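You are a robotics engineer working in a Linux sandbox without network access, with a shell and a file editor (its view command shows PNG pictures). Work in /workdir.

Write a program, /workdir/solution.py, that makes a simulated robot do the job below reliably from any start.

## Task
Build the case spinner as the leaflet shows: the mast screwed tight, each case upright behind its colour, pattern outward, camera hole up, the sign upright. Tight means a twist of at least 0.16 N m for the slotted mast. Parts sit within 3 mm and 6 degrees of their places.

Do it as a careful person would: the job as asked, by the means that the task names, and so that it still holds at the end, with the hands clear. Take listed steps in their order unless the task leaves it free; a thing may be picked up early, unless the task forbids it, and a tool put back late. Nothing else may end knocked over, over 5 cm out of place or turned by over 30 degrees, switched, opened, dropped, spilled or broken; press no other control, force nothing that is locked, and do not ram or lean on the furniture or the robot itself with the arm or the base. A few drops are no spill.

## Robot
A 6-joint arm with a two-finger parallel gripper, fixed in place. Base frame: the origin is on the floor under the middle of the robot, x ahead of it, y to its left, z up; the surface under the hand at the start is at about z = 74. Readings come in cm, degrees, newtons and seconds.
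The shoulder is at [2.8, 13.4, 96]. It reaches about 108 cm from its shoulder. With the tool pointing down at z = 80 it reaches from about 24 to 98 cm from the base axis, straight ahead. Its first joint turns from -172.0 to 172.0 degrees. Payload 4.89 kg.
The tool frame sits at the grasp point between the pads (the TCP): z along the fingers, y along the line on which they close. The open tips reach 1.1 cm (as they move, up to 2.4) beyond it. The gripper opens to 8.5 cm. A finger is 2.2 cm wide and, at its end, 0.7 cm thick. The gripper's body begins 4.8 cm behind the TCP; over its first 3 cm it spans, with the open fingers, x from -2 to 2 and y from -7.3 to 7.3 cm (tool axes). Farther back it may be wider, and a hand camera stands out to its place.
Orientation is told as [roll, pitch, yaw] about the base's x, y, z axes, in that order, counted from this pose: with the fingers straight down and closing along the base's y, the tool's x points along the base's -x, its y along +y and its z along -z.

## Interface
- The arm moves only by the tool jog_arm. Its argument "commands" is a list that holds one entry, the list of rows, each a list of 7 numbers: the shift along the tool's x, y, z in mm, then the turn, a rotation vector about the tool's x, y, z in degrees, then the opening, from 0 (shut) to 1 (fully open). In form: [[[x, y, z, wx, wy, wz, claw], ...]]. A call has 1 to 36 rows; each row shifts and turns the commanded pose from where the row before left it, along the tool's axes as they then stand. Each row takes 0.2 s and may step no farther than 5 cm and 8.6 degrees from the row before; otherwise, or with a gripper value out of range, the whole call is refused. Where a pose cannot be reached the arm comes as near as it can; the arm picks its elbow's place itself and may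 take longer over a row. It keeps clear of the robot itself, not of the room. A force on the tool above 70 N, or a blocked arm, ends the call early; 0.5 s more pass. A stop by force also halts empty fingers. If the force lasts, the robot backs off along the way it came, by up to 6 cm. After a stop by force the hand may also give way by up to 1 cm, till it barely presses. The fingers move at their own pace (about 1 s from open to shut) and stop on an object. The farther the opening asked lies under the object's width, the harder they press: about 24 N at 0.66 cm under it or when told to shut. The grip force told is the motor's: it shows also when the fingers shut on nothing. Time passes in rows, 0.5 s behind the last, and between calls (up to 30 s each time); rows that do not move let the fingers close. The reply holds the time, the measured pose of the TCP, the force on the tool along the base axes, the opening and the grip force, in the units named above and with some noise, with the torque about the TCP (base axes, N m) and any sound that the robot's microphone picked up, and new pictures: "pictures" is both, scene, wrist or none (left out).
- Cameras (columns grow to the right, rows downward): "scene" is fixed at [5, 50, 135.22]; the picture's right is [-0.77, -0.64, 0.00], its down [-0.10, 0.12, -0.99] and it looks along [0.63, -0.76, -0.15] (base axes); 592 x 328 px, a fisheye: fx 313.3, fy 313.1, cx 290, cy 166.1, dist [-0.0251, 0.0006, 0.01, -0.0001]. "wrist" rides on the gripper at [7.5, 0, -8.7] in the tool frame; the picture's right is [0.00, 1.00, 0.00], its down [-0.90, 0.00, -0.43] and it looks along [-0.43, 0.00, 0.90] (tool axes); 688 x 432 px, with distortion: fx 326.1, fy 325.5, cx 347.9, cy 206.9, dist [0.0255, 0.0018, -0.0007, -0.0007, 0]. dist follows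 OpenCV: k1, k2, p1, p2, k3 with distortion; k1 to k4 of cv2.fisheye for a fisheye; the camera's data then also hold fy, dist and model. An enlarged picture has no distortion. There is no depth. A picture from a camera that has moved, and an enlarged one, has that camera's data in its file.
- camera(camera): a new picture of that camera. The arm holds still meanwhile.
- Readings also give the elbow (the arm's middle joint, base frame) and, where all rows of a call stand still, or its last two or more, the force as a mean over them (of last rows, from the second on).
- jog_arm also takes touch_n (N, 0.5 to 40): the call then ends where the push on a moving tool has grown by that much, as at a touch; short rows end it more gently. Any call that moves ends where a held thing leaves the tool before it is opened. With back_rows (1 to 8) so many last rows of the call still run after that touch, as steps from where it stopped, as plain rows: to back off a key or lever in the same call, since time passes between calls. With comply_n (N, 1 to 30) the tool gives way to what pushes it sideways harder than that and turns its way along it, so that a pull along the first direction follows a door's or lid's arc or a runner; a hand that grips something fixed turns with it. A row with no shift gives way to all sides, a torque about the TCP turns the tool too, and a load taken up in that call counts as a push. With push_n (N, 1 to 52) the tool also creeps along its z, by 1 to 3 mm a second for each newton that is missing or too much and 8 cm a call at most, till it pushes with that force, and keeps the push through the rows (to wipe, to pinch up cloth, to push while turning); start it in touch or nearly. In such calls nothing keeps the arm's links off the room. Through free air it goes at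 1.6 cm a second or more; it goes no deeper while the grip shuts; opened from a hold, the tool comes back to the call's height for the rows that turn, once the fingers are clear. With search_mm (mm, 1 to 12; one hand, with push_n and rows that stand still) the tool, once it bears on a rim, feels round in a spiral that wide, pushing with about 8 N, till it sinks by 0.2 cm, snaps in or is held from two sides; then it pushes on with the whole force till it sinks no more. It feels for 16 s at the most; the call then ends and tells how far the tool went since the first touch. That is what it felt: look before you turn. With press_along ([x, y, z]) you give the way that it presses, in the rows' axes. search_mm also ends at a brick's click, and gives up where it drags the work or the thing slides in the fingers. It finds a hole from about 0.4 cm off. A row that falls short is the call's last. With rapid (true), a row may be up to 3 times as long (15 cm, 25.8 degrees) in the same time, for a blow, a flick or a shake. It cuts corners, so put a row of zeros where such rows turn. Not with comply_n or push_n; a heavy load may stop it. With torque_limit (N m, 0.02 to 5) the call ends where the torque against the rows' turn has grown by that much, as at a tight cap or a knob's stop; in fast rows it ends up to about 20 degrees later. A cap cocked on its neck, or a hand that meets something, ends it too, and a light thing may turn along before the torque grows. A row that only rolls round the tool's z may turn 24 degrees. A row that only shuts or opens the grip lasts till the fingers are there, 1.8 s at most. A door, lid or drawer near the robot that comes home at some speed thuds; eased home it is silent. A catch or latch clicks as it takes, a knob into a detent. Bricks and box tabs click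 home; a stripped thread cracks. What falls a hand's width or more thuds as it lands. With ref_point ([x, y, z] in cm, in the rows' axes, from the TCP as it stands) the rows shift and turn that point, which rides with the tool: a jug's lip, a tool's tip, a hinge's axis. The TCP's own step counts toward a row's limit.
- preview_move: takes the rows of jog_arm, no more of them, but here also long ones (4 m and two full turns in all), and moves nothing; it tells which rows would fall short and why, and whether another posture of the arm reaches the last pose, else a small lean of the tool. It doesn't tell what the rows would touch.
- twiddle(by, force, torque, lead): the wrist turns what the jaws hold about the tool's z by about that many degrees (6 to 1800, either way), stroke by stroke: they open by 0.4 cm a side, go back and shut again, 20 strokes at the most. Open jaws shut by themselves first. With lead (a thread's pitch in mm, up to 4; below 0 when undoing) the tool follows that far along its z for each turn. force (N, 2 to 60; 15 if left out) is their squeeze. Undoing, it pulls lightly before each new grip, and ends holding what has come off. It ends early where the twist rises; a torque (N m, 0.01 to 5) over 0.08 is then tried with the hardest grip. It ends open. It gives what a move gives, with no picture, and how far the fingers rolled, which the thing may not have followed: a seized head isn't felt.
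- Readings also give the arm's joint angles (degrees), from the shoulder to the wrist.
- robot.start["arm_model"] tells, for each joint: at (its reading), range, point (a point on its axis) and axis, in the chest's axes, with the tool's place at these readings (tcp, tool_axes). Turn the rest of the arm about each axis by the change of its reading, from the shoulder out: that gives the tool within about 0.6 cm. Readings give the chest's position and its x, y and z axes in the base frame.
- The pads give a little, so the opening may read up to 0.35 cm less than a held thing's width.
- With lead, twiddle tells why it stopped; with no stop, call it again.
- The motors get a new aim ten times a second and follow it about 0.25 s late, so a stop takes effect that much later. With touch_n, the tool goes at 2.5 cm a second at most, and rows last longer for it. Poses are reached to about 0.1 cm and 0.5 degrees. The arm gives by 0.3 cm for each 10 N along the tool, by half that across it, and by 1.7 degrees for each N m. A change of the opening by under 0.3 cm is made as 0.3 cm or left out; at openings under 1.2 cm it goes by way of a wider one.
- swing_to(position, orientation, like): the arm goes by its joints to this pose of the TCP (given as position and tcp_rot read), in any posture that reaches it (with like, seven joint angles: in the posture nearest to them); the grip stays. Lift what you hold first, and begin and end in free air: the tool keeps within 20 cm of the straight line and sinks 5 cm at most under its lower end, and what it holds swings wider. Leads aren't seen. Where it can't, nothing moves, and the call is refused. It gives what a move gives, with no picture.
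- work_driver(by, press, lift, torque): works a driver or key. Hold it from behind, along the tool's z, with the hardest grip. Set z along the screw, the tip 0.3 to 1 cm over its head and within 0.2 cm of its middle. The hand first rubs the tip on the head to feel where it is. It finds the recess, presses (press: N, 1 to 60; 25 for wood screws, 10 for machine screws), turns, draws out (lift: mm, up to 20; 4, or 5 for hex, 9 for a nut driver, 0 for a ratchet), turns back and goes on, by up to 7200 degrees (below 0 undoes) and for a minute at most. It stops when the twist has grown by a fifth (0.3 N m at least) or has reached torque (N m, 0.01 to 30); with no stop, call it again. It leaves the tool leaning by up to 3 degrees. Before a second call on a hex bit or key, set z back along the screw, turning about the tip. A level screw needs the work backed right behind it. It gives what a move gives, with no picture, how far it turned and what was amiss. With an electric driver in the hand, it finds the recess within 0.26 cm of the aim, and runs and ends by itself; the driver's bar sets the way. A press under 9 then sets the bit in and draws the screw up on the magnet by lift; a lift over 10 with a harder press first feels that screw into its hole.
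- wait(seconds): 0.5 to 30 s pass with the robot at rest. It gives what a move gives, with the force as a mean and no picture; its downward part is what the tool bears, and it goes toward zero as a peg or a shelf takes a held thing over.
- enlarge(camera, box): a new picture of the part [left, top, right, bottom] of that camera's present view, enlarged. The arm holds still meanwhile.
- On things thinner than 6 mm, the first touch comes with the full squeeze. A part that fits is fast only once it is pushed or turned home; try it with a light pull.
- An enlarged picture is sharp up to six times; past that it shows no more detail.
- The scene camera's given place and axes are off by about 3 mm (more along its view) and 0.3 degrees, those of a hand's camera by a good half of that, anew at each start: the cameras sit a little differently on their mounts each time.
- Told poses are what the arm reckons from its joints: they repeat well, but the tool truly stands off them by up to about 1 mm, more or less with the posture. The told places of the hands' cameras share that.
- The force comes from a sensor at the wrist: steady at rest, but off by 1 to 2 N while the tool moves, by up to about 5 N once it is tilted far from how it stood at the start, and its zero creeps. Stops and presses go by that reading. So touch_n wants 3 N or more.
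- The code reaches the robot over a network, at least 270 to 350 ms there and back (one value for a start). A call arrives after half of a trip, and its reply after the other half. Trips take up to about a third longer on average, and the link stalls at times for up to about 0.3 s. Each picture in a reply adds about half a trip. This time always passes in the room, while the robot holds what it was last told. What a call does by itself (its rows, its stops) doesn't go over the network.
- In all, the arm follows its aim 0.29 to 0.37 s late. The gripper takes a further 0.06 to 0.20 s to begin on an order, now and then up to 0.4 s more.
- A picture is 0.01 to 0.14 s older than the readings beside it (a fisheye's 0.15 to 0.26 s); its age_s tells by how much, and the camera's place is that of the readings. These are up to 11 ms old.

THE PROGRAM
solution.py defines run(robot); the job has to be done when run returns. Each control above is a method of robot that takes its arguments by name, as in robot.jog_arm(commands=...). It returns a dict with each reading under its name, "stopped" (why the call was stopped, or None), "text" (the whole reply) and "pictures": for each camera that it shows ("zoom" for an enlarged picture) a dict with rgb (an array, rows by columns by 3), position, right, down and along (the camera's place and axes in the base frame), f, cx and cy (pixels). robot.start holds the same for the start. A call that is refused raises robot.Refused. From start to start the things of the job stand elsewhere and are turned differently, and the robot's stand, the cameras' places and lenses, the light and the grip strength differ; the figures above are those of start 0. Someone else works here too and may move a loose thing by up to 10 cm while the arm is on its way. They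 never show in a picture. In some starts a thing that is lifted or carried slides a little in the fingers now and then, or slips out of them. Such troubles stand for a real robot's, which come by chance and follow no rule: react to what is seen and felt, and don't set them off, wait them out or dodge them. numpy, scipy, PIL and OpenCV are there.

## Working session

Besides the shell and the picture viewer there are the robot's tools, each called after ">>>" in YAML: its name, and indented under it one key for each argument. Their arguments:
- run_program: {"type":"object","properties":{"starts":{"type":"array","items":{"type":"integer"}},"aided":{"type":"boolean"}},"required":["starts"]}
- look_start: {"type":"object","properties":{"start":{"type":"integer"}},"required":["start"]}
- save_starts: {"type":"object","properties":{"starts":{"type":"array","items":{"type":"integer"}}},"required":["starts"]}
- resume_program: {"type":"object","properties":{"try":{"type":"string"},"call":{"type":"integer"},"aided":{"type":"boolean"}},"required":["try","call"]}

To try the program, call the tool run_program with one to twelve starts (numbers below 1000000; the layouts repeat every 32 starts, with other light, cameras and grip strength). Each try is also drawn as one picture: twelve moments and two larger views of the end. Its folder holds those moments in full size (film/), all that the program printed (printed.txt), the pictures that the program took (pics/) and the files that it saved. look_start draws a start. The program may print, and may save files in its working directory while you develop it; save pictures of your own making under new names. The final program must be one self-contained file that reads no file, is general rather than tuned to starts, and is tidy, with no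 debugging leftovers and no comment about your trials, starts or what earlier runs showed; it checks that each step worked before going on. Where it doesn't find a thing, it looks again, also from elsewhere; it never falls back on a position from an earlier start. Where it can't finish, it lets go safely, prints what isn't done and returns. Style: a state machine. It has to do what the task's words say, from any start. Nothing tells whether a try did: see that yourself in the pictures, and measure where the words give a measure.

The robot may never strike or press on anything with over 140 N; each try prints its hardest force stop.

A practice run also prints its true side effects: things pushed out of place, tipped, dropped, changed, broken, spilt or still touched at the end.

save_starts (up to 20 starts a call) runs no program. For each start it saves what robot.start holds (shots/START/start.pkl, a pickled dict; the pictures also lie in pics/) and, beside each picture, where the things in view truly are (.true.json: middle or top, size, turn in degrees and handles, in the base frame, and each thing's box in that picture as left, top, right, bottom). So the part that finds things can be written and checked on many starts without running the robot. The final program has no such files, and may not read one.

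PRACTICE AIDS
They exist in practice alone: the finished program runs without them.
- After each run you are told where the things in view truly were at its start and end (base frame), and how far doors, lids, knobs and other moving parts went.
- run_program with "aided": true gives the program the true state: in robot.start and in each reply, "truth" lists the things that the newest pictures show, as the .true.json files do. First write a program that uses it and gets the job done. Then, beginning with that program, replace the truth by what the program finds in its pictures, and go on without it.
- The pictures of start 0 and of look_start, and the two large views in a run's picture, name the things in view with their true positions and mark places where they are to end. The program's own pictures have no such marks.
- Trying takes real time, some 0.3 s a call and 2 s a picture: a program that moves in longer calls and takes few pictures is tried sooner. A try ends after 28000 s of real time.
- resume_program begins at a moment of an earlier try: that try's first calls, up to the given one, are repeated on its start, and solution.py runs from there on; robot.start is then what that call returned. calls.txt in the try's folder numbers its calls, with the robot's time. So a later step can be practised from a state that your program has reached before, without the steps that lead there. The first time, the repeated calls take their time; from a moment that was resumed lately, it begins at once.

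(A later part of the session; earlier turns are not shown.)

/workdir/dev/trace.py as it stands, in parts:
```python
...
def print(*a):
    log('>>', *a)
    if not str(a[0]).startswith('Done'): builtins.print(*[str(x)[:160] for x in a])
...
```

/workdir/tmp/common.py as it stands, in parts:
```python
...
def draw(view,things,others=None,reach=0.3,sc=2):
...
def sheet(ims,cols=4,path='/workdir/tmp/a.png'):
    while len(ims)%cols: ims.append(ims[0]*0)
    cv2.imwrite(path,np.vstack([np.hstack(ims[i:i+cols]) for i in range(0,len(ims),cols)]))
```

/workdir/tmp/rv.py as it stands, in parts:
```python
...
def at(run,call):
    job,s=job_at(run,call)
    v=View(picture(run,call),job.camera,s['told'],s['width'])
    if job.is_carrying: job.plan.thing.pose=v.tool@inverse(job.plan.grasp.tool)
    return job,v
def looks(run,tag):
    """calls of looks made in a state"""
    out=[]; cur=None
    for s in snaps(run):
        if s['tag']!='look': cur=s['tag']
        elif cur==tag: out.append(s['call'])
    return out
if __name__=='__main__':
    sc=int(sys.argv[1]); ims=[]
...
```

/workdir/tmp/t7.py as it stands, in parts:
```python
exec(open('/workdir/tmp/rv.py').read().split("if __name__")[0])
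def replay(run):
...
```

>>> run_program:
  starts: [98,99,122,125,123,105,112,109]
  aided: true

```text
start 98: the program ran to its end; ended at 715 s after 317 calls; force stops 0; side effects: none; picture: runs/015_start98/film.png
truly, at the start (base frame, cm): wide bearing ring middle [61.0, 8.6, 75.2], turned -158.0 degrees; small collar middle [70.4, 17.9, 75.2], turned -69.0 degrees; case holder middle [68.8, -33.4, 77.8], turned -7.0 degrees; orange flower case middle [85.8, 26.5, 82.3], turned -90.0 degrees; case holder middle [61.2, -24.9, 77.8], turned 47.0 degrees; green star case middle [85.8, -25.5, 82.3], turned -90.0 degrees; case holder middle [54.5, -9.3, 74.9], turned 85.0 degrees; blue dragon case middle [85.8, 38.5, 82.3], turned -90.0 degrees; case holder middle [73.1, -21.7, 77.8], turned 89.0 degrees; pink dotted case middle [85.8, -13.5, 82.3], turned -90.0 degrees; spinner disc middle [63.2, 33.7, 76.1], turned 115.0 degrees; shop sign middle [78.0, -21.5, 77.8], turned -90.0 degrees; slotted mast middle [76.6, -5.5, 76.2], turned 174.0 degrees
truly, at the end (base frame, cm): small collar middle [74.5, 6.5, 79.9], turned -9.0 degrees; case holder middle [68.8, -33.4, 77.8], turned -7.0 degrees; orange flower case middle [85.8, 26.5, 82.3], turned -90.0 degrees; case holder middle [61.2, -24.9, 77.8], turned 47.0 degrees; green star case middle [85.8, -25.5, 82.3], turned -90.0 degrees; case holder middle [54.5, -9.3, 74.9], turned 85.0 degrees; case holder middle [73.1, -21.7, 77.8], turned 89.0 degrees; pink dotted case middle [85.8, -13.5, 82.3], turned -90.0 degrees; spinner disc middle [74.5, 6.5, 78.2], turned 90.0 degrees; shop sign middle [78.0, -21.5, 77.8], turned -90.0 degrees; slotted mast middle [76.6, -5.9,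 76.2], turned -104.0 degrees; spinner foot middle [74.5, 6.5, 78.4], turned -90.0 degrees; spinner work mat middle [74.5, 6.5, 75.6], turned -90.0 degrees; leaflet middle [104.0, 6.5, 87.3], turned -90.0 degrees
Trouble in state REACH: the mast is not where it was
Trouble in state REACH: the mast is not where it was
Trouble in state REACH: the mast is not where it was
Trouble in state REACH: the mast is not where it was
Trouble in state REACH: the mast is not where it was
Trouble in state REACH: the mast is not where it was
Trouble in state REACH: the mast is not where it was
Trouble in state REACH: the mast is not where it was
Trouble in state REACH: the mast is not where it was
Trouble in state REACH: the mast is not where it was
Not done: the mast on the post, the holder behind blue, the holder behind pink, the holder behind orange, the holder behind green, the blue case in its holder, the pink c

start 99: the program ran to its end; ended at 770 s after 326 calls; force stops 0; side effects: none; picture: runs/015_start99/film.png
truly, at the start (base frame, cm): wide bearing ring middle [50.7, 2.6, 75.2], turned 75.0 degrees; small collar middle [55.5, 24.9, 75.2], turned 58.0 degrees; case holder middle [47.0, -8.2, 77.0], turned -79.0 degrees; orange flower case middle [75.8, 31.5, 82.3], turned -90.0 degrees; case holder middle [53.0, -20.5, 77.8], turned -90.0 degrees; green star case middle [75.8, -20.5, 82.3], turned -90.0 degrees; case holder middle [45.4, -22.6, 77.0], turned 96.0 degrees; blue dragon case middle [75.8, 43.5, 82.3], turned -90.0 degrees; case holder middle [59.4, -21.5, 77.8], turned 41.0 degrees; pink dotted case middle [75.8, -8.5, 82.3], turned -90.0 degrees; spinner disc middle [57.9, 40.5, 76.1], turned 102.0 degrees; shop sign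 middle [68.0, -16.5, 77.8], turned -90.0 degrees; slotted mast middle [68.3, -3.9, 76.2], turned 112.0 degrees; spinner foot middle [64.5, 11.5, 78.4], turned -90.0 degrees; spinner work mat middle [64.5, 11.5, 75.6], turned -90.0 degrees; leaflet middle [94.0, 11.5, 87.3], turned -90.0 degrees
truly, at the end (base frame, cm): small collar middle [64.6, 11.5, 79.9], turned 60.0 degrees; case holder middle [47.0, -8.2, 77.0], turned -79.0 degrees; orange flower case middle [75.8, 31.5, 82.3], turned -90.0 degrees; case holder middle [53.0, -20.5, 77.8], turned -90.0 degrees; green star case middle [75.8, -20.5, 82.3], turned -90.0 degrees; case holder middle [45.4, -22.6, 77.0], turned 96.0 degrees; blue dragon case middle [75.8, 43.5, 82.3], turned -90.0 degrees; case holder middle [59.4, -21.5, 77.8], turned 41.0 degrees; pink dotted case middle [75.8, -8.5, 82.3], turned -90.0 degrees; spinner disc middle [64.5, 11.5, 78.2], turned 60.0 degrees; shop sign middle [68.0, -16.5, 77.8], turned -90.0 degrees; slotted mast middle [56.7, 43.8, 76.2], turned 123.0 degrees; blue polishing cloth middle [90.9, 62.4, 75.8], its own corners [[84.9, 69.7, 74.9], [88.7, 61.5, 74.1], [89.6, 56.9, 74.4], [96.2, 70.4, 74.1]], 26% lying open; spinner work mat middle [64.5, 11.5, 75.6], turned -90.0 degrees
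Trouble in state TAKE: the mast is not between the fingers
Trouble in state TAKE: the mast is not between the fingers
Trouble in state TAKE: the mast is not between the fingers
Trouble in state TAKE: the mast is not between the fingers
Trouble in state TAKE: the mast is not between the fingers
Trouble in state TAKE: the mast is not between the fingers
Trouble in state TAKE: the mast is not between the fingers
Trouble in state TAKE: the mast is not between the fingers
Trouble in state TAKE: the mast is not between the fingers
Trouble in state TAKE: the mast is not between the fingers
Not done: the mast on the post, the holder behind blue, the holder behind pink, the holder behind orange, the holder behind green, the blue case in its holder, the pink c

start 122: the program ran to its end; ended at 225 s after 95 calls; force stops 0; side effects: none; picture: runs/015_start122/film.png
truly, at the start (base frame, cm): wide bearing ring middle [53.5, 30.0, 75.2], turned -90.0 degrees; small collar middle [61.0, 30.0, 75.2], turned -90.0 degrees; case holder middle [49.6, 18.4, 77.8], turned -162.0 degrees; orange flower case middle [75.8, 36.5, 82.3], turned -90.0 degrees; case holder middle [58.2, -7.2, 77.8], turned 178.0 degrees; green star case middle [75.8, -15.5, 82.3], turned -90.0 degrees; case holder middle [46.7, 0.8, 77.0], turned -97.0 degrees; blue dragon case middle [75.8, 48.5, 82.3], turned -90.0 degrees; case holder middle [60.0, -15.5, 77.8], turned -90.0 degrees; pink dotted case middle [75.8, -3.5, 82.3], turned -90.0 degrees; spinner disc middle [60.0, 44.5, 76.1], turned -70.0 degrees; shop sign middle [68.0, -11.5, 77.8], turned -90.0 degrees; slotted mast middle [68.1, 0.4, 76.2], turned -45.0 degrees; spinner foot middle [64.5, 16.5, 78.4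], turned -90.0 degrees; spinner work mat middle [64.5, 16.5, 75.6], turned -90.0 degrees
truly, at the end (base frame, cm): small collar middle [64.5, 16.5, 79.9], turned -145.0 degrees; case holder middle [49.6, 18.4, 77.8], turned -162.0 degrees; orange flower case middle [75.8, 36.5, 82.3], turned -90.0 degrees; case holder middle [58.2, -7.2, 77.8], turned 178.0 degrees; green star case middle [75.8, -15.5, 82.3], turned -90.0 degrees; case holder middle [46.7, 0.8, 77.0], turned -97.0 degrees; blue dragon case middle [75.7, 48.5, 82.3], turned -90.0 degrees; case holder middle [60.0, -15.5, 77.8], turned -90.0 degrees; pink dotted case middle [75.8, -3.5, 82.3], turned -90.0 degrees; spinner disc middle [64.5, 16.5, 78.2], turned -90.0 degrees; shop sign middle [68.0, -11.5, 77.8], turned -90.0 degrees; slotted mast middle [67.8, 0.1, 76.2], turned -127.0 degrees; spinner foot middle [64.5, 16.5, 78.4], turned -90.0 degrees; spinner work mat middle [64.5, 16.5, 75.6], turned -90.0 degrees; leaflet middle [98.8, 19.2, 87.3], turned -91.0 degrees
Trouble in state LOWER: the collar cannot be put in as it is held
Trouble in state RECOVER: there is no place to set the collar down
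Trouble in state RECOVER: there is no place to set the collar down
Trouble in state RECOVER: there is no place to set the collar down
Trouble in state RECOVER: there is no place to set the collar down
Trouble in state RECOVER: there is no place to set the collar down
Trouble in state RECOVER: there is no place to set the collar down
Trouble in state RECOVER: there is no place to set the collar down
Trouble in state RECOVER: there is no place to set the collar down
Trouble in state RECOVER: there is no place to set the collar down
Trouble in state RECOVER: there is no place to set the collar down
Trouble in state RECOVER: there is no place to set the collar down
Trouble in state RECOVER: there is no place to set the collar down
Not done: the collar on the post, the mast on the post, the holder behind blue, the holder behind pink, the holder behind orange, the holder behind green, the blue case i

start 125: the program ran to its end; ended at 234 s after 95 calls; force stops 0; side effects: none; picture: runs/015_start125/film.png
truly, at the start (base frame, cm): wide bearing ring middle [51.2, 17.6, 75.2], turned 175.0 degrees; small collar middle [64.9, 19.5, 75.2], turned -180.0 degrees; case holder middle [56.3, -6.8, 77.8], turned 156.0 degrees; orange flower case middle [75.8, 26.5, 82.3], turned -90.0 degrees; case holder middle [45.7, -37.8, 74.9], turned 108.0 degrees; green star case middle [75.8, -25.5, 82.3], turned -90.0 degrees; case holder middle [46.1, -22.8, 77.0], turned 109.0 degrees; blue dragon case middle [75.8, 38.5, 82.3], turned -90.0 degrees; case holder middle [62.2, -26.1, 77.8], turned -145.0 degrees; pink dotted case middle [75.8, -13.5, 82.3], turned -90.0 degrees; spinner disc middle [53.3, 32.8, 76.1], turned -173.0 degrees; shop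 sign middle [68.0, -21.5, 77.8], turned -90.0 degrees; slotted mast middle [69.6, -6.4, 76.2], turned -3.0 degrees; spinner foot middle [64.5, 6.5, 78.4], turned -90.0 degrees; spinner work mat middle [64.5, 6.5, 75.6], turned -90.0 degrees
truly, at the end (base frame, cm): small collar middle [64.5, 6.5, 79.9], turned 120.0 degrees; case holder middle [56.3, -6.8, 77.8], turned 156.0 degrees; orange flower case middle [75.8, 26.5, 82.3], turned -90.0 degrees; case holder middle [45.7, -37.8, 74.9], turned 108.0 degrees; green star case middle [75.8, -25.5, 82.3], turned -90.0 degrees; case holder middle [46.1, -22.8, 77.0], turned 109.0 degrees; blue dragon case middle [75.8, 38.5, 82.3], turned -90.0 degrees; case holder middle [62.2, -26.1, 77.8], turned -145.0 degrees; pink dotted case middle [75.8, -13.5, 82.3], turned -90.0 degrees; spinner disc middle [64.5, 6.5, 78.2], turned 150.0 degrees; shop sign middle [68.0, -21.5, 77.8], turned -90.0 degrees; slotted mast middle [69.6, -6.4, 76.2], turned -60.0 degrees; spinner foot middle [64.5, 6.5, 78.4], turned -90.0 degrees; spinner work mat middle [64.5, 6.5, 75.6], turned -90.0 degrees; leaflet middle [98.8, 5.6, 87.3], turned -91.0 degrees
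Trouble in state LOWER: the collar cannot be put in as it is held
Trouble in state RECOVER: there is no place to set the collar down
Trouble in state RECOVER: there is no place to set the collar down
Trouble in state RECOVER: there is no place to set the collar down
Trouble in state RECOVER: there is no place to set the collar down
Trouble in state RECOVER: there is no place to set the collar down
Trouble in state RECOVER: there is no place to set the collar down
Trouble in state RECOVER: there is no place to set the collar down
Trouble in state RECOVER: there is no place to set the collar down
Trouble in state RECOVER: there is no place to set the collar down
Trouble in state RECOVER: there is no place to set the collar down
Trouble in state RECOVER: there is no place to set the collar down
Trouble in state RECOVER: there is no place to set the collar down
Not done: the collar on the post, the mast on the post, the holder behind blue, the holder behind pink, the holder behind orange, the holder behind green, the blue case i

start 123: the program ran to its end; ended at 225 s after 95 calls; force stops 0; side effects: none; picture: runs/015_start123/film.png
truly, at the start (base frame, cm): wide bearing ring middle [50.4, 21.7, 75.2], turned 60.0 degrees; small collar middle [57.2, 27.9, 75.2], turned -40.0 degrees; case holder middle [45.0, 5.9, 74.9], turned 90.0 degrees; orange flower case middle [75.8, 36.5, 82.3], turned -90.0 degrees; case holder middle [57.2, 0.6, 77.8], turned 143.0 degrees; green star case middle [75.8, -15.5, 82.3], turned -90.0 degrees; case holder middle [45.8, -9.8, 74.9], turned 89.0 degrees; blue dragon case middle [75.8, 48.5, 82.3], turned -90.0 degrees; case holder middle [63.3, -18.4, 77.8], turned -74.0 degrees; pink dotted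 case middle [75.8, -3.5, 82.3], turned -90.0 degrees; spinner disc middle [56.9, 45.3, 76.1], turned -169.0 degrees; shop sign middle [68.0, -11.5, 77.8], turned -90.0 degrees; slotted mast middle [68.0, 2.5, 82.7], turned -90.0 degrees
truly, at the end (base frame, cm): small collar middle [64.5, 16.5, 79.9], turned -11.0 degrees; case holder middle [45.0, 5.9, 74.9], turned 90.0 degrees; orange flower case middle [75.7, 36.5, 82.3], turned -90.0 degrees; case holder middle [57.2, 0.6, 77.8], turned 143.0 degrees; green star case middle [75.7, -15.5, 82.3], turned -90.0 degrees; case holder middle [45.8, -9.8, 74.9], turned 89.0 degrees; blue dragon case middle [75.7, 48.5, 82.3], turned -90.0 degrees; case holder middle [63.3, -18.4, 77.8], turned -74.0 degrees; pink dotted case middle [75.7, -3.5, 82.3], turned -90.0 degrees; spinner disc middle [64.5, 16.5, 78.2], turned 150.0 degrees; shop sign middle [68.0, -11.5, 77.8], turned -90.0 degrees; slotted mast middle [68.0, 2.5, 82.7], turned -90.0 degrees; spinner foot middle [64.5, 16.5, 78.4], turned -90.0 degrees; spinner work mat middle [64.5, 16.5, 75.6], turned -90.0 degrees; leaflet middle [94.0, 16.5, 87.3], turned -90.0 degrees
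Trouble in state LOWER: the collar cannot be put in as it is held
Trouble in state RECOVER: there is no place to set the collar down
Trouble in state RECOVER: there is no place to set the collar down
Trouble in state RECOVER: there is no place to set the collar down
Trouble in state RECOVER: there is no place to set the collar down
Trouble in state RECOVER: there is no place to set the collar down
Trouble in state RECOVER: there is no place to set the collar down
Trouble in state RECOVER: there is no place to set the collar down
Trouble in state RECOVER: there is no place to set the collar down
Trouble in state RECOVER: there is no place to set the collar down
Trouble in state RECOVER: there is no place to set the collar down
Trouble in state RECOVER: there is no place to set the collar down
Trouble in state RECOVER: there is no place to set the collar down
Not done: the collar on the post, the mast on the post, the holder behind blue, the holder behind pink, the holder behind orange, the holder behind green, the blue case i

start 105: the program ran to its end; ended at 239 s after 101 calls; force stops 0; side effects: none; picture: runs/015_start105/film.png
truly, at the start (base frame, cm): wide bearing ring middle [66.4, 14.5, 75.2], turned 175.0 degrees; small collar middle [80.0, 22.4, 75.2], turned 79.0 degrees; case holder middle [67.8, -17.4, 77.8], turned 125.0 degrees; orange flower case middle [90.8, 31.5, 82.3], turned -90.0 degrees; case holder middle [75.2, -7.5, 77.8], turned -4.0 degrees; green star case middle [90.8, -20.5, 82.3], turned -90.0 degrees; case holder middle [60.8, -16.3, 77.0], turned -90.0 degrees; blue dragon case middle [90.8, 43.5, 82.3], turned -90.0 degrees; case holder middle [78.0, -23.0, 77.8], turned -58.0 degrees; pink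 dotted case middle [90.8, -8.5, 82.3], turned -90.0 degrees; spinner disc middle [72.8, 41.0, 76.1], turned 55.0 degrees; shop sign middle [83.0, -16.5, 77.8], turned -90.0 degrees; slotted mast middle [83.0, -2.5, 82.7], turned -90.0 degrees
truly, at the end (base frame, cm): small collar middle [79.5, 11.5, 79.9], turned 2.0 degrees; case holder middle [67.8, -17.4, 77.8], turned 125.0 degrees; orange flower case middle [90.7, 31.5, 82.3], turned -90.0 degrees; case holder middle [75.2, -7.5, 77.8], turned -4.0 degrees; green star case middle [90.8, -20.5, 82.3], turned -90.0 degrees; case holder middle [60.8, -16.3, 77.0], turned -90.0 degrees; blue dragon case middle [90.7, 43.5, 82.3], turned -90.0 degrees; case holder middle [78.0, -23.0, 77.8], turned -58.0 degrees; pink dotted case middle [90.8, -8.5, 82.3], turned -90.0 degrees; spinner disc middle [79.5, 11.6, 78.2], turned 29.0 degrees; shop sign middle [83.0, -16.5, 77.8], turned -90.0 degrees; slotted mast middle [83.0, -2.5, 82.7], turned -90.0 degrees; spinner foot middle [79.5, 11.5, 78.4], turned -90.0 degrees; spinner work mat middle [79.5, 11.5, 75.6], turned -90.0 degrees; leaflet middle [109.0, 11.5, 87.3], turned -90.0 degrees
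Trouble in state LOWER: the collar cannot be put in as it is held
Trouble in state RECOVER: there is no place to set the collar down
Trouble in state RECOVER: there is no place to set the collar down
Trouble in state RECOVER: there is no place to set the collar down
Trouble in state RECOVER: there is no place to set the collar down
Trouble in state RECOVER: there is no place to set the collar down
Trouble in state RECOVER: there is no place to set the collar down
Trouble in state RECOVER: there is no place to set the collar down
Trouble in state RECOVER: there is no place to set the collar down
Trouble in state RECOVER: there is no place to set the collar down
Trouble in state RECOVER: there is no place to set the collar down
Trouble in state RECOVER: there is no place to set the collar down
Trouble in state RECOVER: there is no place to set the collar down
Not done: the collar on the post, the mast on the post, the holder behind blue, the holder behind pink, the holder behind orange, the holder behind green, the blue case i

start 112: the program ran to its end; ended at 1151 s after 450 calls; force stops 0; side effects: none; picture: runs/015_start112/film.png
truly, at the start (base frame, cm): wide bearing ring middle [67.0, 21.7, 75.2], turned -57.0 degrees; small collar middle [76.0, 23.8, 75.2], turned -179.0 degrees; case holder middle [76.6, -9.3, 77.8], turned -75.0 degrees; orange flower case middle [90.8, 31.5, 82.3], turned -90.0 degrees; case holder middle [69.2, -26.5, 77.8], turned -127.0 degrees; green star case middle [90.8, -20.5, 82.3], turned -90.0 degrees; case holder middle [64.3, -0.6, 77.8], turned 0.0 degrees; blue dragon case middle [90.8, 43.5, 82.3], turned -90.0 degrees; case holder middle [75.0, -20.5, 77.8], turned -90.0 degrees; pink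 dotted case middle [90.8, -8.5, 82.3], turned -90.0 degrees; spinner disc middle [75.0, 39.5, 76.1], turned -70.0 degrees; shop sign middle [83.0, -16.5, 77.8], turned -90.0 degrees; slotted mast middle [83.0, -2.5, 82.7], turned -90.0 degrees
truly, at the end (base frame, cm): case holder middle [85.3, 11.3, 80.3], turned 88.0 degrees; orange flower case middle [73.3, 11.8, 85.7], turned -92.0 degrees; case holder middle [79.6, 17.3, 80.3], turned 178.0 degrees; green star case middle [79.4, 5.4, 85.8], turned -1.0 degrees; case holder middle [79.3, 5.7, 80.3], turned -1.0 degrees; blue dragon case middle [129.4, 38.5, 74.6], turned 84.0 degrees; case holder middle [73.7, 11.7, 80.3], turned -92.0 degrees; pink dotted case middle [79.6, 17.6, 85.8], turned 178.0 degrees; spinner disc middle [79.4, 11.5, 78.2], turned -92.0 degrees; shop sign middle [83.0, -16.5, 77.8], turned -90.0 degrees; slotted mast middle [79.4, 11.5, 88.4], turned -83.0 degrees; small blue argyle case middle [107.3, -27.5, 143.4], turned -88.0 degrees; small purple argyle case middle [107.3, -18.9, 143.4], turned -91.0 degrees
Trouble in state TAKE: the blue case slipped out of the fingers
Trouble in state SEARCH: the blue case cannot be found
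Trouble in state SEARCH: the blue case cannot be found
Trouble in state SEARCH: the blue case cannot be found
Trouble in state SEARCH: the blue case cannot be found
Trouble in state SEARCH: the blue case cannot be found
Trouble in state SEARCH: the blue case cannot be found
Trouble in state SEARCH: the blue case cannot be found
Trouble in state SEARCH: the blue case cannot be found
Trouble in state SEARCH: the blue case cannot be found
Not done: the blue case in its holder, the sign in the slot

start 109: the program ran to its end; ended at 1558 s after 666 calls; force stops 0; side effects: none; picture: runs/015_start109/film.png
truly, at the start (base frame, cm): wide bearing ring middle [50.5, 27.8, 75.2], turned 57.0 degrees; small collar middle [62.0, 28.6, 75.2], turned 43.0 degrees; case holder middle [52.0, 0.6, 77.8], turned 12.0 degrees; orange flower case middle [75.8, 36.5, 82.3], turned -90.0 degrees; case holder middle [55.6, -20.5, 77.8], turned 121.0 degrees; green star case middle [75.8, -15.5, 82.3], turned -90.0 degrees; case holder middle [46.5, 12.8, 77.5], turned 44.0 degrees; blue dragon case middle [75.8, 48.5, 82.3], turned -90.0 degrees; case holder middle [63.6, -11.9, 77.8], turned 92.0 degrees; pink dotted case middle [75.8, -3.5, 82.3], turned -90.0 degrees; spinner disc middle [58.4, 46.7, 76.1], turned -107.0 degrees; shop sign middle [68.0, -11.5, 77.8], turned -90.0 degrees; slotted mast middle [68.0, 2.5, 82.7], turned -90.0 degrees; spinner foot middle [64.5, 16.5, 78.4], turned -90.0 degrees; spinner work mat middle [64.5, 16.5, 75.6], turned -90.0 degrees
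truly, at the end (base frame, cm): case holder middle [69.1, 13.0, 80.3], turned 53.0 degrees; orange flower case middle [59.5, 20.1, 85.8], turned -127.0 degrees; case holder middle [67.9, 21.1, 80.3], turned 143.0 degrees; green star case middle [60.9, 11.4, 85.8], turned -36.0 degrees; case holder middle [61.0, 11.7, 80.3], turned -36.0 degrees; blue dragon case middle [69.3, 12.8, 85.8], turned 53.0 degrees; case holder middle [59.8, 19.9, 80.3], turned -127.0 degrees; pink dotted case middle [68.1, 21.3, 85.8], turned 143.0 degrees; spinner disc middle [64.4, 16.4, 78.2], turned -126.0 degrees; shop sign middle [64.4, 16.9, 97.7], turned -84.0 degrees; slotted mast middle [64.4, 16.4, 88.4], turned -84.0 degrees
Trouble in state LOWER: the orange case does not go into its place
Trouble in state CHECK: the sign in the slot is not as it should be
No longer in its place: the collar on the post
Trouble in state SEARCH: the collar cannot be found
Trouble in state SEARCH: the collar cannot be found
Trouble in state SEARCH: the collar cannot be found
Trouble in state SEARCH: the collar cannot be found
Trouble in state SEARCH: the collar cannot be found
Trouble in state CHOOSE: there is no way to put the collar on the post
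Trouble in state SEARCH: the collar cannot be found
Trouble in state SEARCH: the collar cannot be found
Not done: the collar on the post, the sign in the slot
```

```bash
cd /workdir && python tmp/st.py 015 | cut -c1-420 | awk '!s[$0]++' | head -70
```

```text
== 015_start105
collar c4.0 @77 h1.51 h1.49 h0.53 h1.27 g96: SLID .69 d=[.91 .01 -.18] r=[-. -3. -.] true[-.06 .18 -.04]22 !!LOWER: the collar cannot be put in as it is held !!RECOVER: there is no place to set the collar down
END t=238 cpu=25 setbacks=13
== 015_start109
holder green c1.5 @166 g174: SLID .90 d=[.01 -.02 -.25] r=[-.9 -.5 -.2] true[. -.01 -.12]1 h0.03 s=.72 [-.07 -.01 -.41] [-.9 -.1 -.8]
holder orange c2.3 W @214 h-0.02 s=.67 [.07 .26 -.42] [2. -.4 -.6] s=.59 [.02 .12 -.17] [1.2 -.1 .1]
orange case c0.8 @300 g309:true[.23 -.49 -1.39]92 g311:true[.25 -.43 -1.33]90 h3.82 g314:true[.26 -.53 -1.3]90 h3.83 g316:true[.24 -.46 -1.38]90 h3.83 g319:true[.26 -.47 -1.38]90 h3.76 g321:true[.24 -.47 -1.39]90 g323:true[.23 -.47 -1.41]90 h3.72 g326:true[.23 -.47 -1.34]91 h3.77 g328:true[.27 -.47 -1.36]91 g330:true[.27 -.56 -1.35]91 h3.79 g333:true[.25 -.52 -1.32]90 h3.80 g335:true[.27 -.5 -1.39]90 g337:true[.28 -.
blue case c0.9 @450 g460:true[-.02 -.37 .04]91 g462:true[.01 -.36 -.05]90 h0.12 s=.85 [-.06 -. .01] [-.6 -.1 .1]
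sign c0.5 @476 h1.56 h1.54 h1.51 h1.52 h0.08 s=.86 [.34 -.05 -.04] [-. .4 -1.9] s=.78 [.36 -.03 .04] [-.1 .2 -1.9] s=.78 [.36 -.03 .04] [-.1 .2 -1.9] s=.78 [.36 -.03 -.96] [-.1 .2 -1.9] s=.78 [.36 -.03 -2.45] [-.1 .2 -1.9] s=.21 [.36 -.21 -.64] [1.7 1.7 -3.6] !!CHECK: the sign in the slot is not as it should be gone?516] collar s=0.21 s=.26 [-.12 .17 .02] [.1 -.2 .] s=.11 [.02 -.01 -.12] [-.1 -.1 .] s=.06 [.26 -.58 -
END t=1557 cpu=88 setbacks=10
== 015_start112
disc c0.4 @53 g61: SLID .90 d=[-. . .68] r=[-. -.2 1.7] true[.03 .01 .71]0 h0.03 s=.90 [. -.02 -.01] [-.1 .1 -.4]
blue case c3.8 @307 !!TAKE: the blue case slipped out of the fingers !!SEARCH: the blue case cannot be found
END t=1150 cpu=75 setbacks=10
== 015_start122
collar c3.1 @77 h0.90 g90: SLID .85 d=[1.72 -.03 -1.22] r=[-.3 -11.1 -1.8] true[.06 -.06 -.07]3 !!LOWER: the collar cannot be put in as it is held !!RECOVER: there is no place to set the collar down
END t=225 cpu=26 setbacks=13
== 015_start123
collar c3.2 @77 h0.86 g90: SLID .89 d=[1.52 .03 -1.17] r=[-.3 -9.8 .1] true[.09 .04 -.12]0 !!LOWER: the collar cannot be put in as it is held !!RECOVER: there is no place to set the collar down
END t=225 cpu=24 setbacks=13
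== 015_start125
collar c3.3 @77 h0.88 g90: SLID .83 d=[1.52 .02 -1.13] r=[-.2 -1.3 -.2] true[-.03 -.01 -.09]1 !!LOWER: the collar cannot be put in as it is held !!RECOVER: there is no place to set the collar down
END t=234 cpu=25 setbacks=13
== 015_start98
ring c3.1 @28 h-0.01 s=.80 [-. .02 .02] [.1 . .] gone?49] mast s=0.34
DETOUR mast c1.7 !!REACH: the mast is not where it was
DETOUR mast c1.7
DETOUR mast c2.0
DETOUR mast c2.1
DETOUR mast c2.2
DETOUR mast c2.3
DETOUR mast c2.4
DETOUR mast c2.5
DETOUR mast c2.6
DETOUR mast c2.7
END t=714 cpu=52 setbacks=10
== 015_start99
DETOUR mast c1.7 @101 !!TAKE: the mast is not between the fingers
DETOUR mast c2.0 @124 h-0.04
DETOUR mast c2.1 @143
DETOUR mast c2.3 @165
DETOUR mast c2.4 @187
DETOUR mast c2.7 @209
DETOUR mast c2.7 @231
DETOUR mast c2.7 @253
DETOUR mast c2.8 @275
DETOUR mast c2.9 @297
DETOUR mast c3.2 @319
END t=770 cpu=41 setbacks=10
```

```bash
cd /workdir && sq() { sed 's/  */ /g; s/\[ /[/g; s/ \]/]/g; s/\b0\././g' | cut -c1-230; }; sed -n '/plan the collar/,/RECOVER/p' runs/015_start105/log.txt | sq; sed -n '/plan the blue case/,/RECOVER/p' runs/015_start112/log.txt | sq;  sed -n '/plan the orange case/,/\[314\] w/p' runs/015_start109/log.txt | head -24 | sq
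```

```text
 plan the collar on the post cost=4.0 from [79.99 22.3 75.23] upright att=[-. .01 89.78] to att=[-.02 .06 -.] tcp=[. . 2.63] w=3.0 open=5.4
REACH call=73 t=177 cpu=23
 fit[77] collar SEATED s=.72 n=31 d=[-.01 -. -.04] r=[-.1 .1 .] err [-.03 -.17 -.01] tilt .1/0
 at pick: err [-.03 -.17 .03] tilt .0/0
TAKE call=77 t=184 cpu=23
 [80] jog_arm t=193 p=[80.02, 22.33, 77.32] F=[-.6, .3, .6] w=5.44 
 fit[81] collar AT_HAND s=.78 n=40 d=[.01 -.04 -.] r=[-. . -.] err [-.02 -.21 .03] tilt .0/0
 width 2.92
CARRY call=83 t=198 cpu=23
LOWER call=84 t=204 cpu=23
 grip[85] w=2.92 firm .78 d=[-.08 -.01 -.02] r=[-. -.2 -.] | slid .83 d=[.08 -.01 .21] r=[.1 -7.7 -.] | true [-.13 .11 .06] tilt 31
 fit[85] disc ON_THE_POST s=.90 n=424 d=[.01 -.05 -.01] r=[. -. -1.] err [-.01 -.18 -.01] dyaw .2 tilt .1/0
 grip[87] w=2.92 firm .76 d=[-.1 -.01 -.01] r=[.1 -.1 -.] | slid .81 d=[.26 -.01 .31] r=[.1 -12.9 -.] | true [-.13 .2 .02] tilt 31
 fit[87] disc ON_THE_POST s=.94 n=437 d=[-. .01 -.01] r=[. -. -.] err [-.02 -.19 -.01] dyaw .1 tilt .1/0
 [89] jog_arm t=213 p=[79.38, 11.6, 83.56] F=[-1.3, .3, .9] w=2.92 stopped in row 17: TOUCH 
 height 1.51 off=[-.14 .09]
 grip[90] w=2.92 firm .55 d=[-.1 -.01 -.01] r=[.1 -.1 -.] | slid .56 d=[1.37 -.03 -1.47] r=[.3 -2.9 -.1] | true [-.19 .13 .04] tilt 31
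 height 1.49 off=[-.17 .06]
 [91] jog_arm t=220 p=[79.23, 11.47, 82.6] F=[.0, .9, 1.3] w=2.88 stopped in row 3: it sank and bears again, or is held from two sides ['the tool went since the first touch: [-.13, -.13, -.94]']
 height .53 off=[-.29 -.06]
 grip[93] w=2.88 firm .76 d=[-.12 . -.01] r=[-. -.1 .] | slid .78 d=[.15 . .32] r=[-. -11.3 -.] | true [-.11 .16 -.02] tilt 22
 fit[93] disc ON_THE_POST s=.94 n=439 d=[. -.03 -.01] r=[. -. -.] err [.01 -.17 -.01] dyaw .1 tilt .1/0
 [95] jog_arm t=228 p=[79.36, 11.55, 83.34] F=[-.2, .7, 1.4] w=2.88 stopped in row 18: TOUCH 
 height 1.27 off=[-.16 .03]
 grip[96] w=2.88 firm .51 d=[-.13 . -.] r=[-. -.1 -.] | SLID .69 d=[.91 .01 -.18] r=[-. -3. -.] | true [-.06 .18 -.04] tilt 22
>> Trouble in state LOWER: the collar cannot be put in as it is held
RECOVER call=96 t=228 cpu=24
 plan the blue case in its holder cost=3.8 from [90.94 43.56 82.28] upright att=[29.87 -2.25 90.29] to att=[-30.01 .95 -91.66] tcp=[3.86 . 14.85] w=1.14 open=3.1
REACH call=303 t=834 cpu=48
 fit[307] blue case SEATED s=.90 n=176 d=[-.05 -.02 -.15] r=[-. -.4 .2] err [.14 .17 -.14] dyaw -.2 tilt 3.3/93
 at pick: err [.15 .06 .01] dyaw -.4 tilt 3.3/93
TAKE call=307 t=842 cpu=48
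 [310] jog_arm t=852 p=[90.37, 39.7, 89.65] F=[2.1, .8, .2] w=3.12 
 fit[311] blue case AT_HAND s=.84 n=206 d=[-.01 .01 -.01] r=[-. -. -.2] err [.16 .08 -.] dyaw -.6 tilt 3.2/93
 [314] jog_arm t=858 p=[90.33, 39.67, 94.59] F=[2.2, .4, -.9] w=.0 stopped in row 9: the held thing left the tool 
>> Trouble in state TAKE: the blue case slipped out of the fingers
RECOVER call=314 t=858 cpu=49
 plan the orange case in its holder cost=.8 from [75.77 36.44 81.77] upright att=[10.2 -5.2 90.17] to att=[8.57 -5.05 59.21] tcp=[3.3 . 14.11] w=1.14 open=3.1
REACH call=292 t=792 cpu=48
 fit[296] orange case SEATED s=.68 n=123 d=[-.01 .03 .31] r=[.1 -.6 -.3] err [.33 .13 -1.11] dyaw -.8 tilt 3.7/93
CHOOSE call=296 t=798 cpu=48
 plan the orange case in its holder cost=.8 from [76.03 36.55 80.88] upright att=[10.14 -3.64 89.85] to att=[8.57 -5.05 59.21] tcp=[3.3 . 14.11] w=1.14 open=3.1
REACH call=296 t=798 cpu=48
 fit[300] orange case SEATED s=.74 n=165 d=[.01 -.01 .25] r=[-.1 -.7 -.1] err [.26 .08 -1.06] dyaw -.1 tilt 3.7/93
 at pick: err [.28 -. -1.32] dyaw .1 tilt 3.8/93
TAKE call=300 t=806 cpu=48
 [303] jog_arm t=816 p=[75.56, 33.16, 87.48] F=[.6, .3, .4] w=3.11 
 fit[304] orange case AT_HAND s=.64 n=182 d=[-.38 -.13 .01] r=[-. .1 .9] err [.15 .37 -1.32] dyaw 1.1 tilt 3.7/93
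 width 1.07
CARRY call=307 t=821 cpu=48
LOWER call=308 t=828 cpu=48
 grip[309] w=1.07 firm .57 d=[.01 -.02 .] r=[1.9 -. .2] | slid .70 d=[.01 -. .05] r=[. -. -.] | true [.23 -.49 -1.39] tilt 92
 fit[309] disc ON_THE_POST s=.81 n=229 d=[.02 -.04 -.] r=[. . -.1] err [.05 -.07 .] dyaw .1 tilt .1/0
 grip[311] w=1.07 firm .56 d=[.01 -.03 .] r=[1.8 . .1] | slid .67 d=[-.09 -. -.49] r=[. 11. -.] | true [.25 -.43 -1.33] tilt 90
 fit[311] disc ON_THE_POST s=.82 n=230 d=[. . -.] r=[. . -.] err [.05 -.07 .] dyaw .1 tilt .1/0
 [313] jog_arm t=835 p=[57.44, 16.33, 95.96] F=[.7, .3, 2.2] w=1.07 stopped in row 5: TOUCH 
 height 3.82 off=[-.54 .38]
 grip[314] w=1.07 firm .56 d=[-. -.08 .] r=[1.3 . 1.1] | slid .73 d=[-.07 . -.39] r=[. 6. .] | true [.26 -.53 -1.3] tilt 90
 plan the orange case in its holder cost=.9 from [76.12 -15.58 82.23] upright att=[. -. -89.91] to att=[-.03 .07 54.21] tcp=[3.25 . 14.11] w=1.14 open=3.1
REACH call=416 t=999 cpu=64
 fit[420] orange case SEATED s=.84 n=142 d=[-.02 . -.1] r=[.1 -.1 .] err [.07 -.14 -.22] dyaw -.1 tilt 2.0/92
```

```bash
cd /workdir && sq() { sed 's/  */ /g; s/\[ /[/g; s/ \]/]/g; s/\b0\././g' | cut -c1-200; }; grep slot runs/015_start109/log.txt | grep true;  sed -n '/plan the sign/,/RELEASE/p' runs/015_start109/log.txt | grep -v 'fit.*disc' | sq | head -42; for r in 109 112; do sed -n '/plan the [a-z]* case/,/plan the sign/p' runs/015_start$r/log.txt | grep -A3 '^  width' | grep 'grip' | sq; done
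```

```text
  slot -82.4 true -84.0
 plan the sign in the slot cost=.5 from [68.13 -11.53 77.76] upright att=[-.48 -.64 -90.13] to att=[-.03 .07 -82.45] tcp=[. . 5.11] w=.4 open=2.4
REACH call=472 t=1133 cpu=69
 fit[476] sign SEATED s=.92 n=118 d=[.04 .07 -.03] r=[.7 . -.] err [.07 -.03 -.05] dyaw -179.9 tilt .2/0
 at pick: err [.11 -.07 -.02] dyaw -179.9 tilt .8/0
TAKE call=476 t=1141 cpu=69
 [479] jog_arm t=1150 p=[68.05, -11.56, 79.73] F=[.1, .1, .5] w=2.44 
 fit[480] sign AT_HAND s=.81 n=110 d=[.05 -.01 -.] r=[. -. -.1] err [.12 -.03 -.02] dyaw -179.9 tilt .7/0
 width .41
CARRY call=483 t=1156 cpu=69
LOWER call=484 t=1162 cpu=69
 grip[485] w=.41 firm .51 d=[.03 .01 .] r=[.3 -.1 -.1] | slid .78 d=[. -. .] r=[-. 1.5 .] | true [.1 -.1 -.] tilt 0
 fit[485] mast BUILT_IN s=.56 n=70 d=[.07 .04 -.] r=[-. . .] err [.11 -.07 .] tilt .1/0
 grip[487] w=.41 firm .50 d=[.03 -.01 .] r=[.3 -. .1] | slid .77 d=[-. . .05] r=[. 1.5 -.] | true [.08 -.05 .03] tilt 0
 fit[487] mast BUILT_IN s=.60 n=68 d=[.01 -. -.] r=[. . -.] err [.08 -.06 -.] tilt .1/0
 [489] jog_arm t=1171 p=[64.47, 16.34, 101.11] F=[-1.2, .0, .8] w=.41 stopped in row 12: TOUCH 
 height 1.56 off=[.05 -.08]
 grip[490] w=.41 firm .49 d=[.03 -.01 .] r=[.3 -. .1] | slid .77 d=[-. . -.] r=[. 1.5 .] | true [.03 -.05 -.06] tilt 0
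 height 1.54 off=[.07 -.05]
 grip[492] w=.41 firm .50 d=[.03 -.01 .] r=[.3 -. .1] | slid .77 d=[-. -. .05] r=[. 1.5 -.] | true [-.01 -.1 -.] tilt 0
 fit[492] mast BUILT_IN s=.63 n=68 d=[-. . -.] r=[. . -.] err [.12 -.04 -.] tilt .1/0
 [494] jog_arm t=1179 p=[64.41, 16.48, 101.07] F=[-.7, -.1, .9] w=.41 stopped in row 13: TOUCH 
 height 1.51 off=[. .06]
 grip[495] w=.41 firm .50 d=[.03 -.01 .] r=[.3 -. .1] | slid .77 d=[. . -.] r=[. 1.5 .] | true [.02 -.09 .02] tilt 0
 height 1.52 off=[-.02 .03]
 [496] jog_arm t=1199 p=[64.27, 16.8, 99.63] F=[3.1, -2.5, 8.5] w=.41 ['the tool went since the first touch: [-.13, .42, -.01]']
 height .08 off=[-.09 .34]
RELEASE call=496 t=1199 cpu=71
 grip[254] w=1.11 firm .79 d=[.03 .05 .01] r=[-1.4 .2 -1.] | slid .55 d=[-.04 . -.25] r=[. 8. .] | true [.15 .27 .01] tilt 92
 grip[280] w=1.11 firm .77 d=[-.01 -.05 .] r=[1.3 .1 .6] | slid .67 d=[.01 -. .05] r=[. -. -.] | true [.12 -.28 -.12] tilt 92
 grip[309] w=1.07 firm .57 d=[.01 -.02 .] r=[1.9 -. .2] | slid .70 d=[.01 -. .05] r=[. -. -.] | true [.23 -.49 -1.39] tilt 92
 grip[434] w=1.11 firm .69 d=[-.01 -.04 .] r=[1.1 .1 .5] | slid .56 d=[-. -. -.35] r=[. 5. -.] | true [.04 -.18 -.14] tilt 92
 grip[460] w=1.11 firm .77 d=[-. -.05 .01] r=[1.7 .1 1.3] | slid .54 d=[.04 . .25] r=[. -2.5 .] | true [-.02 -.37 .04] tilt 91
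 grip[234] w=1.13 firm .88 d=[.02 .05 .02] r=[-1.4 .1 -.9] | slid .56 d=[-.07 . -.39] r=[. 9.5 .] | true [.12 .3 .07] tilt 92
 grip[265] w=1.15 firm .75 d=[-. -.04 .] r=[.7 .1 .9] | slid .78 d=[-. -. .05] r=[-. -.5 .] | true [.03 -.26 .08] tilt 91
 grip[291] w=1.13 firm .80 d=[-.02 -.04 .01] r=[1.5 . 1.] | slid .69 d=[. . .] r=[-. .5 -.] | true [.01 -.2 .08] tilt 91
```

```bash
cd /workdir && cat > tmp/q.py <<'E'
exec(open('/workdir/tmp/rv.py').read().split("if __name__")[0])
run='015_start112'; L=looks(run,'take'); S=looks(run,'search'); print(L[-2:],S[:4]); ims=[]
for c in [307]+L[-2:]+S[:1]:
    job,v=at(run,c); T=job.world.things
    im=draw(v,[job.plan.thing],T,sc=1); cv2.putText(im,f'{c}',(5,20),0,0.6,(0,255,255),2); ims.append(im)
sheet(ims,2)
E
OMP_NUM_THREADS=1 python tmp/q.py
```

```text
[311, 313] [318, 320, 322, 324]
```

View /workdir/tmp/a.png

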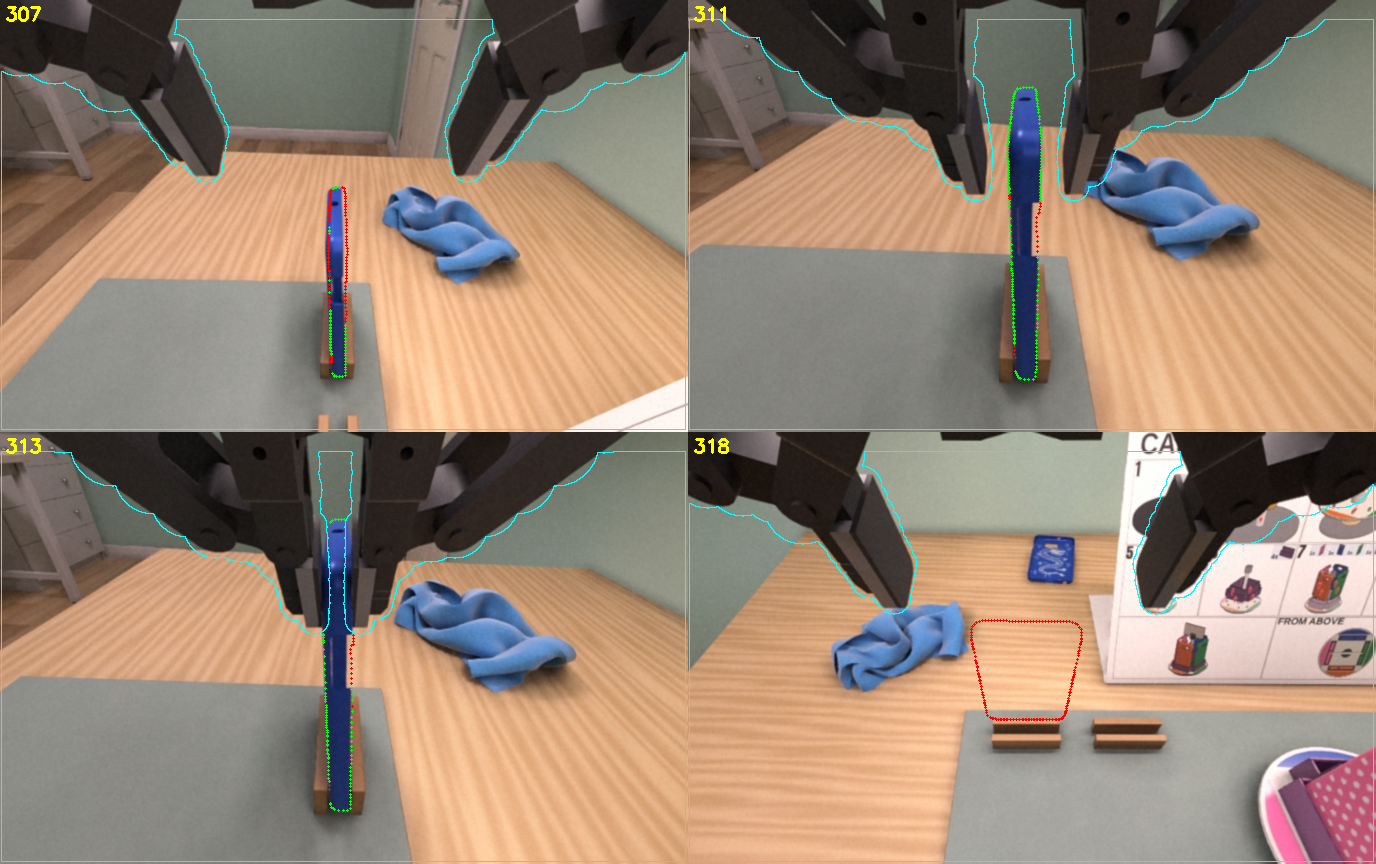

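```bash
cd /workdir && cat > solution.py <<'E'
import numpy as np
from scipy.spatial.transform import Rotation
def run(robot):
    r = robot.start
    R = Rotation.from_euler('xyz', r['tcp_rot'], degrees=True).as_matrix() @ np.diag([-1., 1, -1])
    up = R.T @ np.array([0, 0, 1.])
    for i in range(8):
        r = robot.jog_arm(commands=[[[*(7 * up).tolist(), 0, 0, 0, 0]]], pictures='wrist')
        t = [x for x in r['truth'] if x['name'].startswith('blue dr')]
        print(i, r['position'], r['width'], r['grasp_force'], r['wrist_force'], r['stopped'], t and (t[0]['centre'], t[0]['tilt']), [l for l in r['text'].split('\n') if 'heard' in l])
E
```

```text
(no output)
```

>>> resume_program:
  try: "015_start112"
  call: 313
  aided: true

```text
start 112: the program ran to its end; ended at 867 s after 8 calls; force stops 0; side effects: designer blue is still touched; picture: runs/016_start112/film.png
truly, at the start (base frame, cm): wide bearing ring middle [67.0, 21.7, 75.2], turned -57.0 degrees; small collar middle [76.0, 23.8, 75.2], turned -179.0 degrees; case holder middle [76.6, -9.3, 77.8], turned -75.0 degrees; orange flower case middle [90.8, 31.5, 82.3], turned -90.0 degrees; case holder middle [69.2, -26.5, 77.8], turned -127.0 degrees; green star case middle [90.8, -20.5, 82.3], turned -90.0 degrees; case holder middle [64.3, -0.6, 77.8], turned 0.0 degrees; blue dragon case middle [90.8, 43.5, 82.3], turned -90.0 degrees; case holder middle [75.0, -20.5, 77.8], turned -90.0 degrees; pink dotted case middle [90.8, -8.5, 82.3], turned -90.0 degrees; spinner disc middle [75.0, 39.5, 76.1], turned -70.0 degrees; shop sign middle [83.0, -16.5, 77.8], turned -90.0 degrees; slotted mast middle [83.0, -2.5, 82.7], turned -90.0 degrees
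truly, at the end (base frame, cm): case holder middle [85.3, 11.3, 80.3], turned 88.0 degrees; orange flower case middle [73.3, 11.8, 85.7], turned -92.0 degrees; case holder middle [79.6, 17.3, 80.3], turned 178.0 degrees; green star case middle [79.4, 5.4, 85.8], turned -1.0 degrees; blue dragon case middle [91.4, 42.8, 86.6], turned -92.0 degrees; case holder middle [73.7, 11.7, 80.3], turned -92.0 degrees; pink dotted case middle [79.6, 17.6, 85.8], turned 178.0 degrees; spinner disc middle [79.4, 11.5, 78.2], turned -92.0 degrees; slotted mast middle [79.4, 11.5, 88.4], turned -83.0 degrees; blue polishing cloth middle [105.8, 62.4, 75.8], its own corners [[99.9, 69.7, 74.9], [103.7, 61.5, 74.1], [104.6, 56.9, 74.4], [111.2, 70.4, 74.1]], 26% lying open; leaflet middle [109.0, 11.5, 87.3], turned -90.0 degrees; spinner work mat middle [79.5, 11.5, 75.6], turned -90.0 degrees
0 [90.28, 39.78, 90.07] 1.13 41.4 [0.2, 0.8, -7.2] None ([90.6, 43.5, 82.7], 93) []
1 [90.39, 39.64, 91.08] 1.15 0.8 [2.2, 0.2, -1.0] None ([90.7, 42.8, 82.5], 92) []
2 [90.25, 39.67, 91.54] 1.15 40.3 [0.3, 0.3, -3.7] None ([90.7, 42.8, 82.9], 93) []
3 [90.25, 39.68, 92.35] 1.15 41.1 [-1.2, 0.4, -2.8] None ([90.6, 42.8, 83.7], 93) []
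4 [90.26, 39.71, 93.03] 1.15 40.8 [-1.2, 0.5, -3.0] None ([90.6, 42.8, 84.4], 93) []
5 [90.35, 39.69, 93.8] 1.13 40.4 [2.3, 0.6, -1.2] None ([91.4, 42.7, 85.1], 97) []
6 [90.33, 39.71, 94.49] 1.13 41.0 [2.2, 0.4, -1.5] None ([91.3, 42.8, 85.8], 97) []
7 [90.36, 39.71, 95.23] 1.13 40.5 [2.4, 0.5, -1.4] None ([91.4, 42.8, 86.6], 97) []
```

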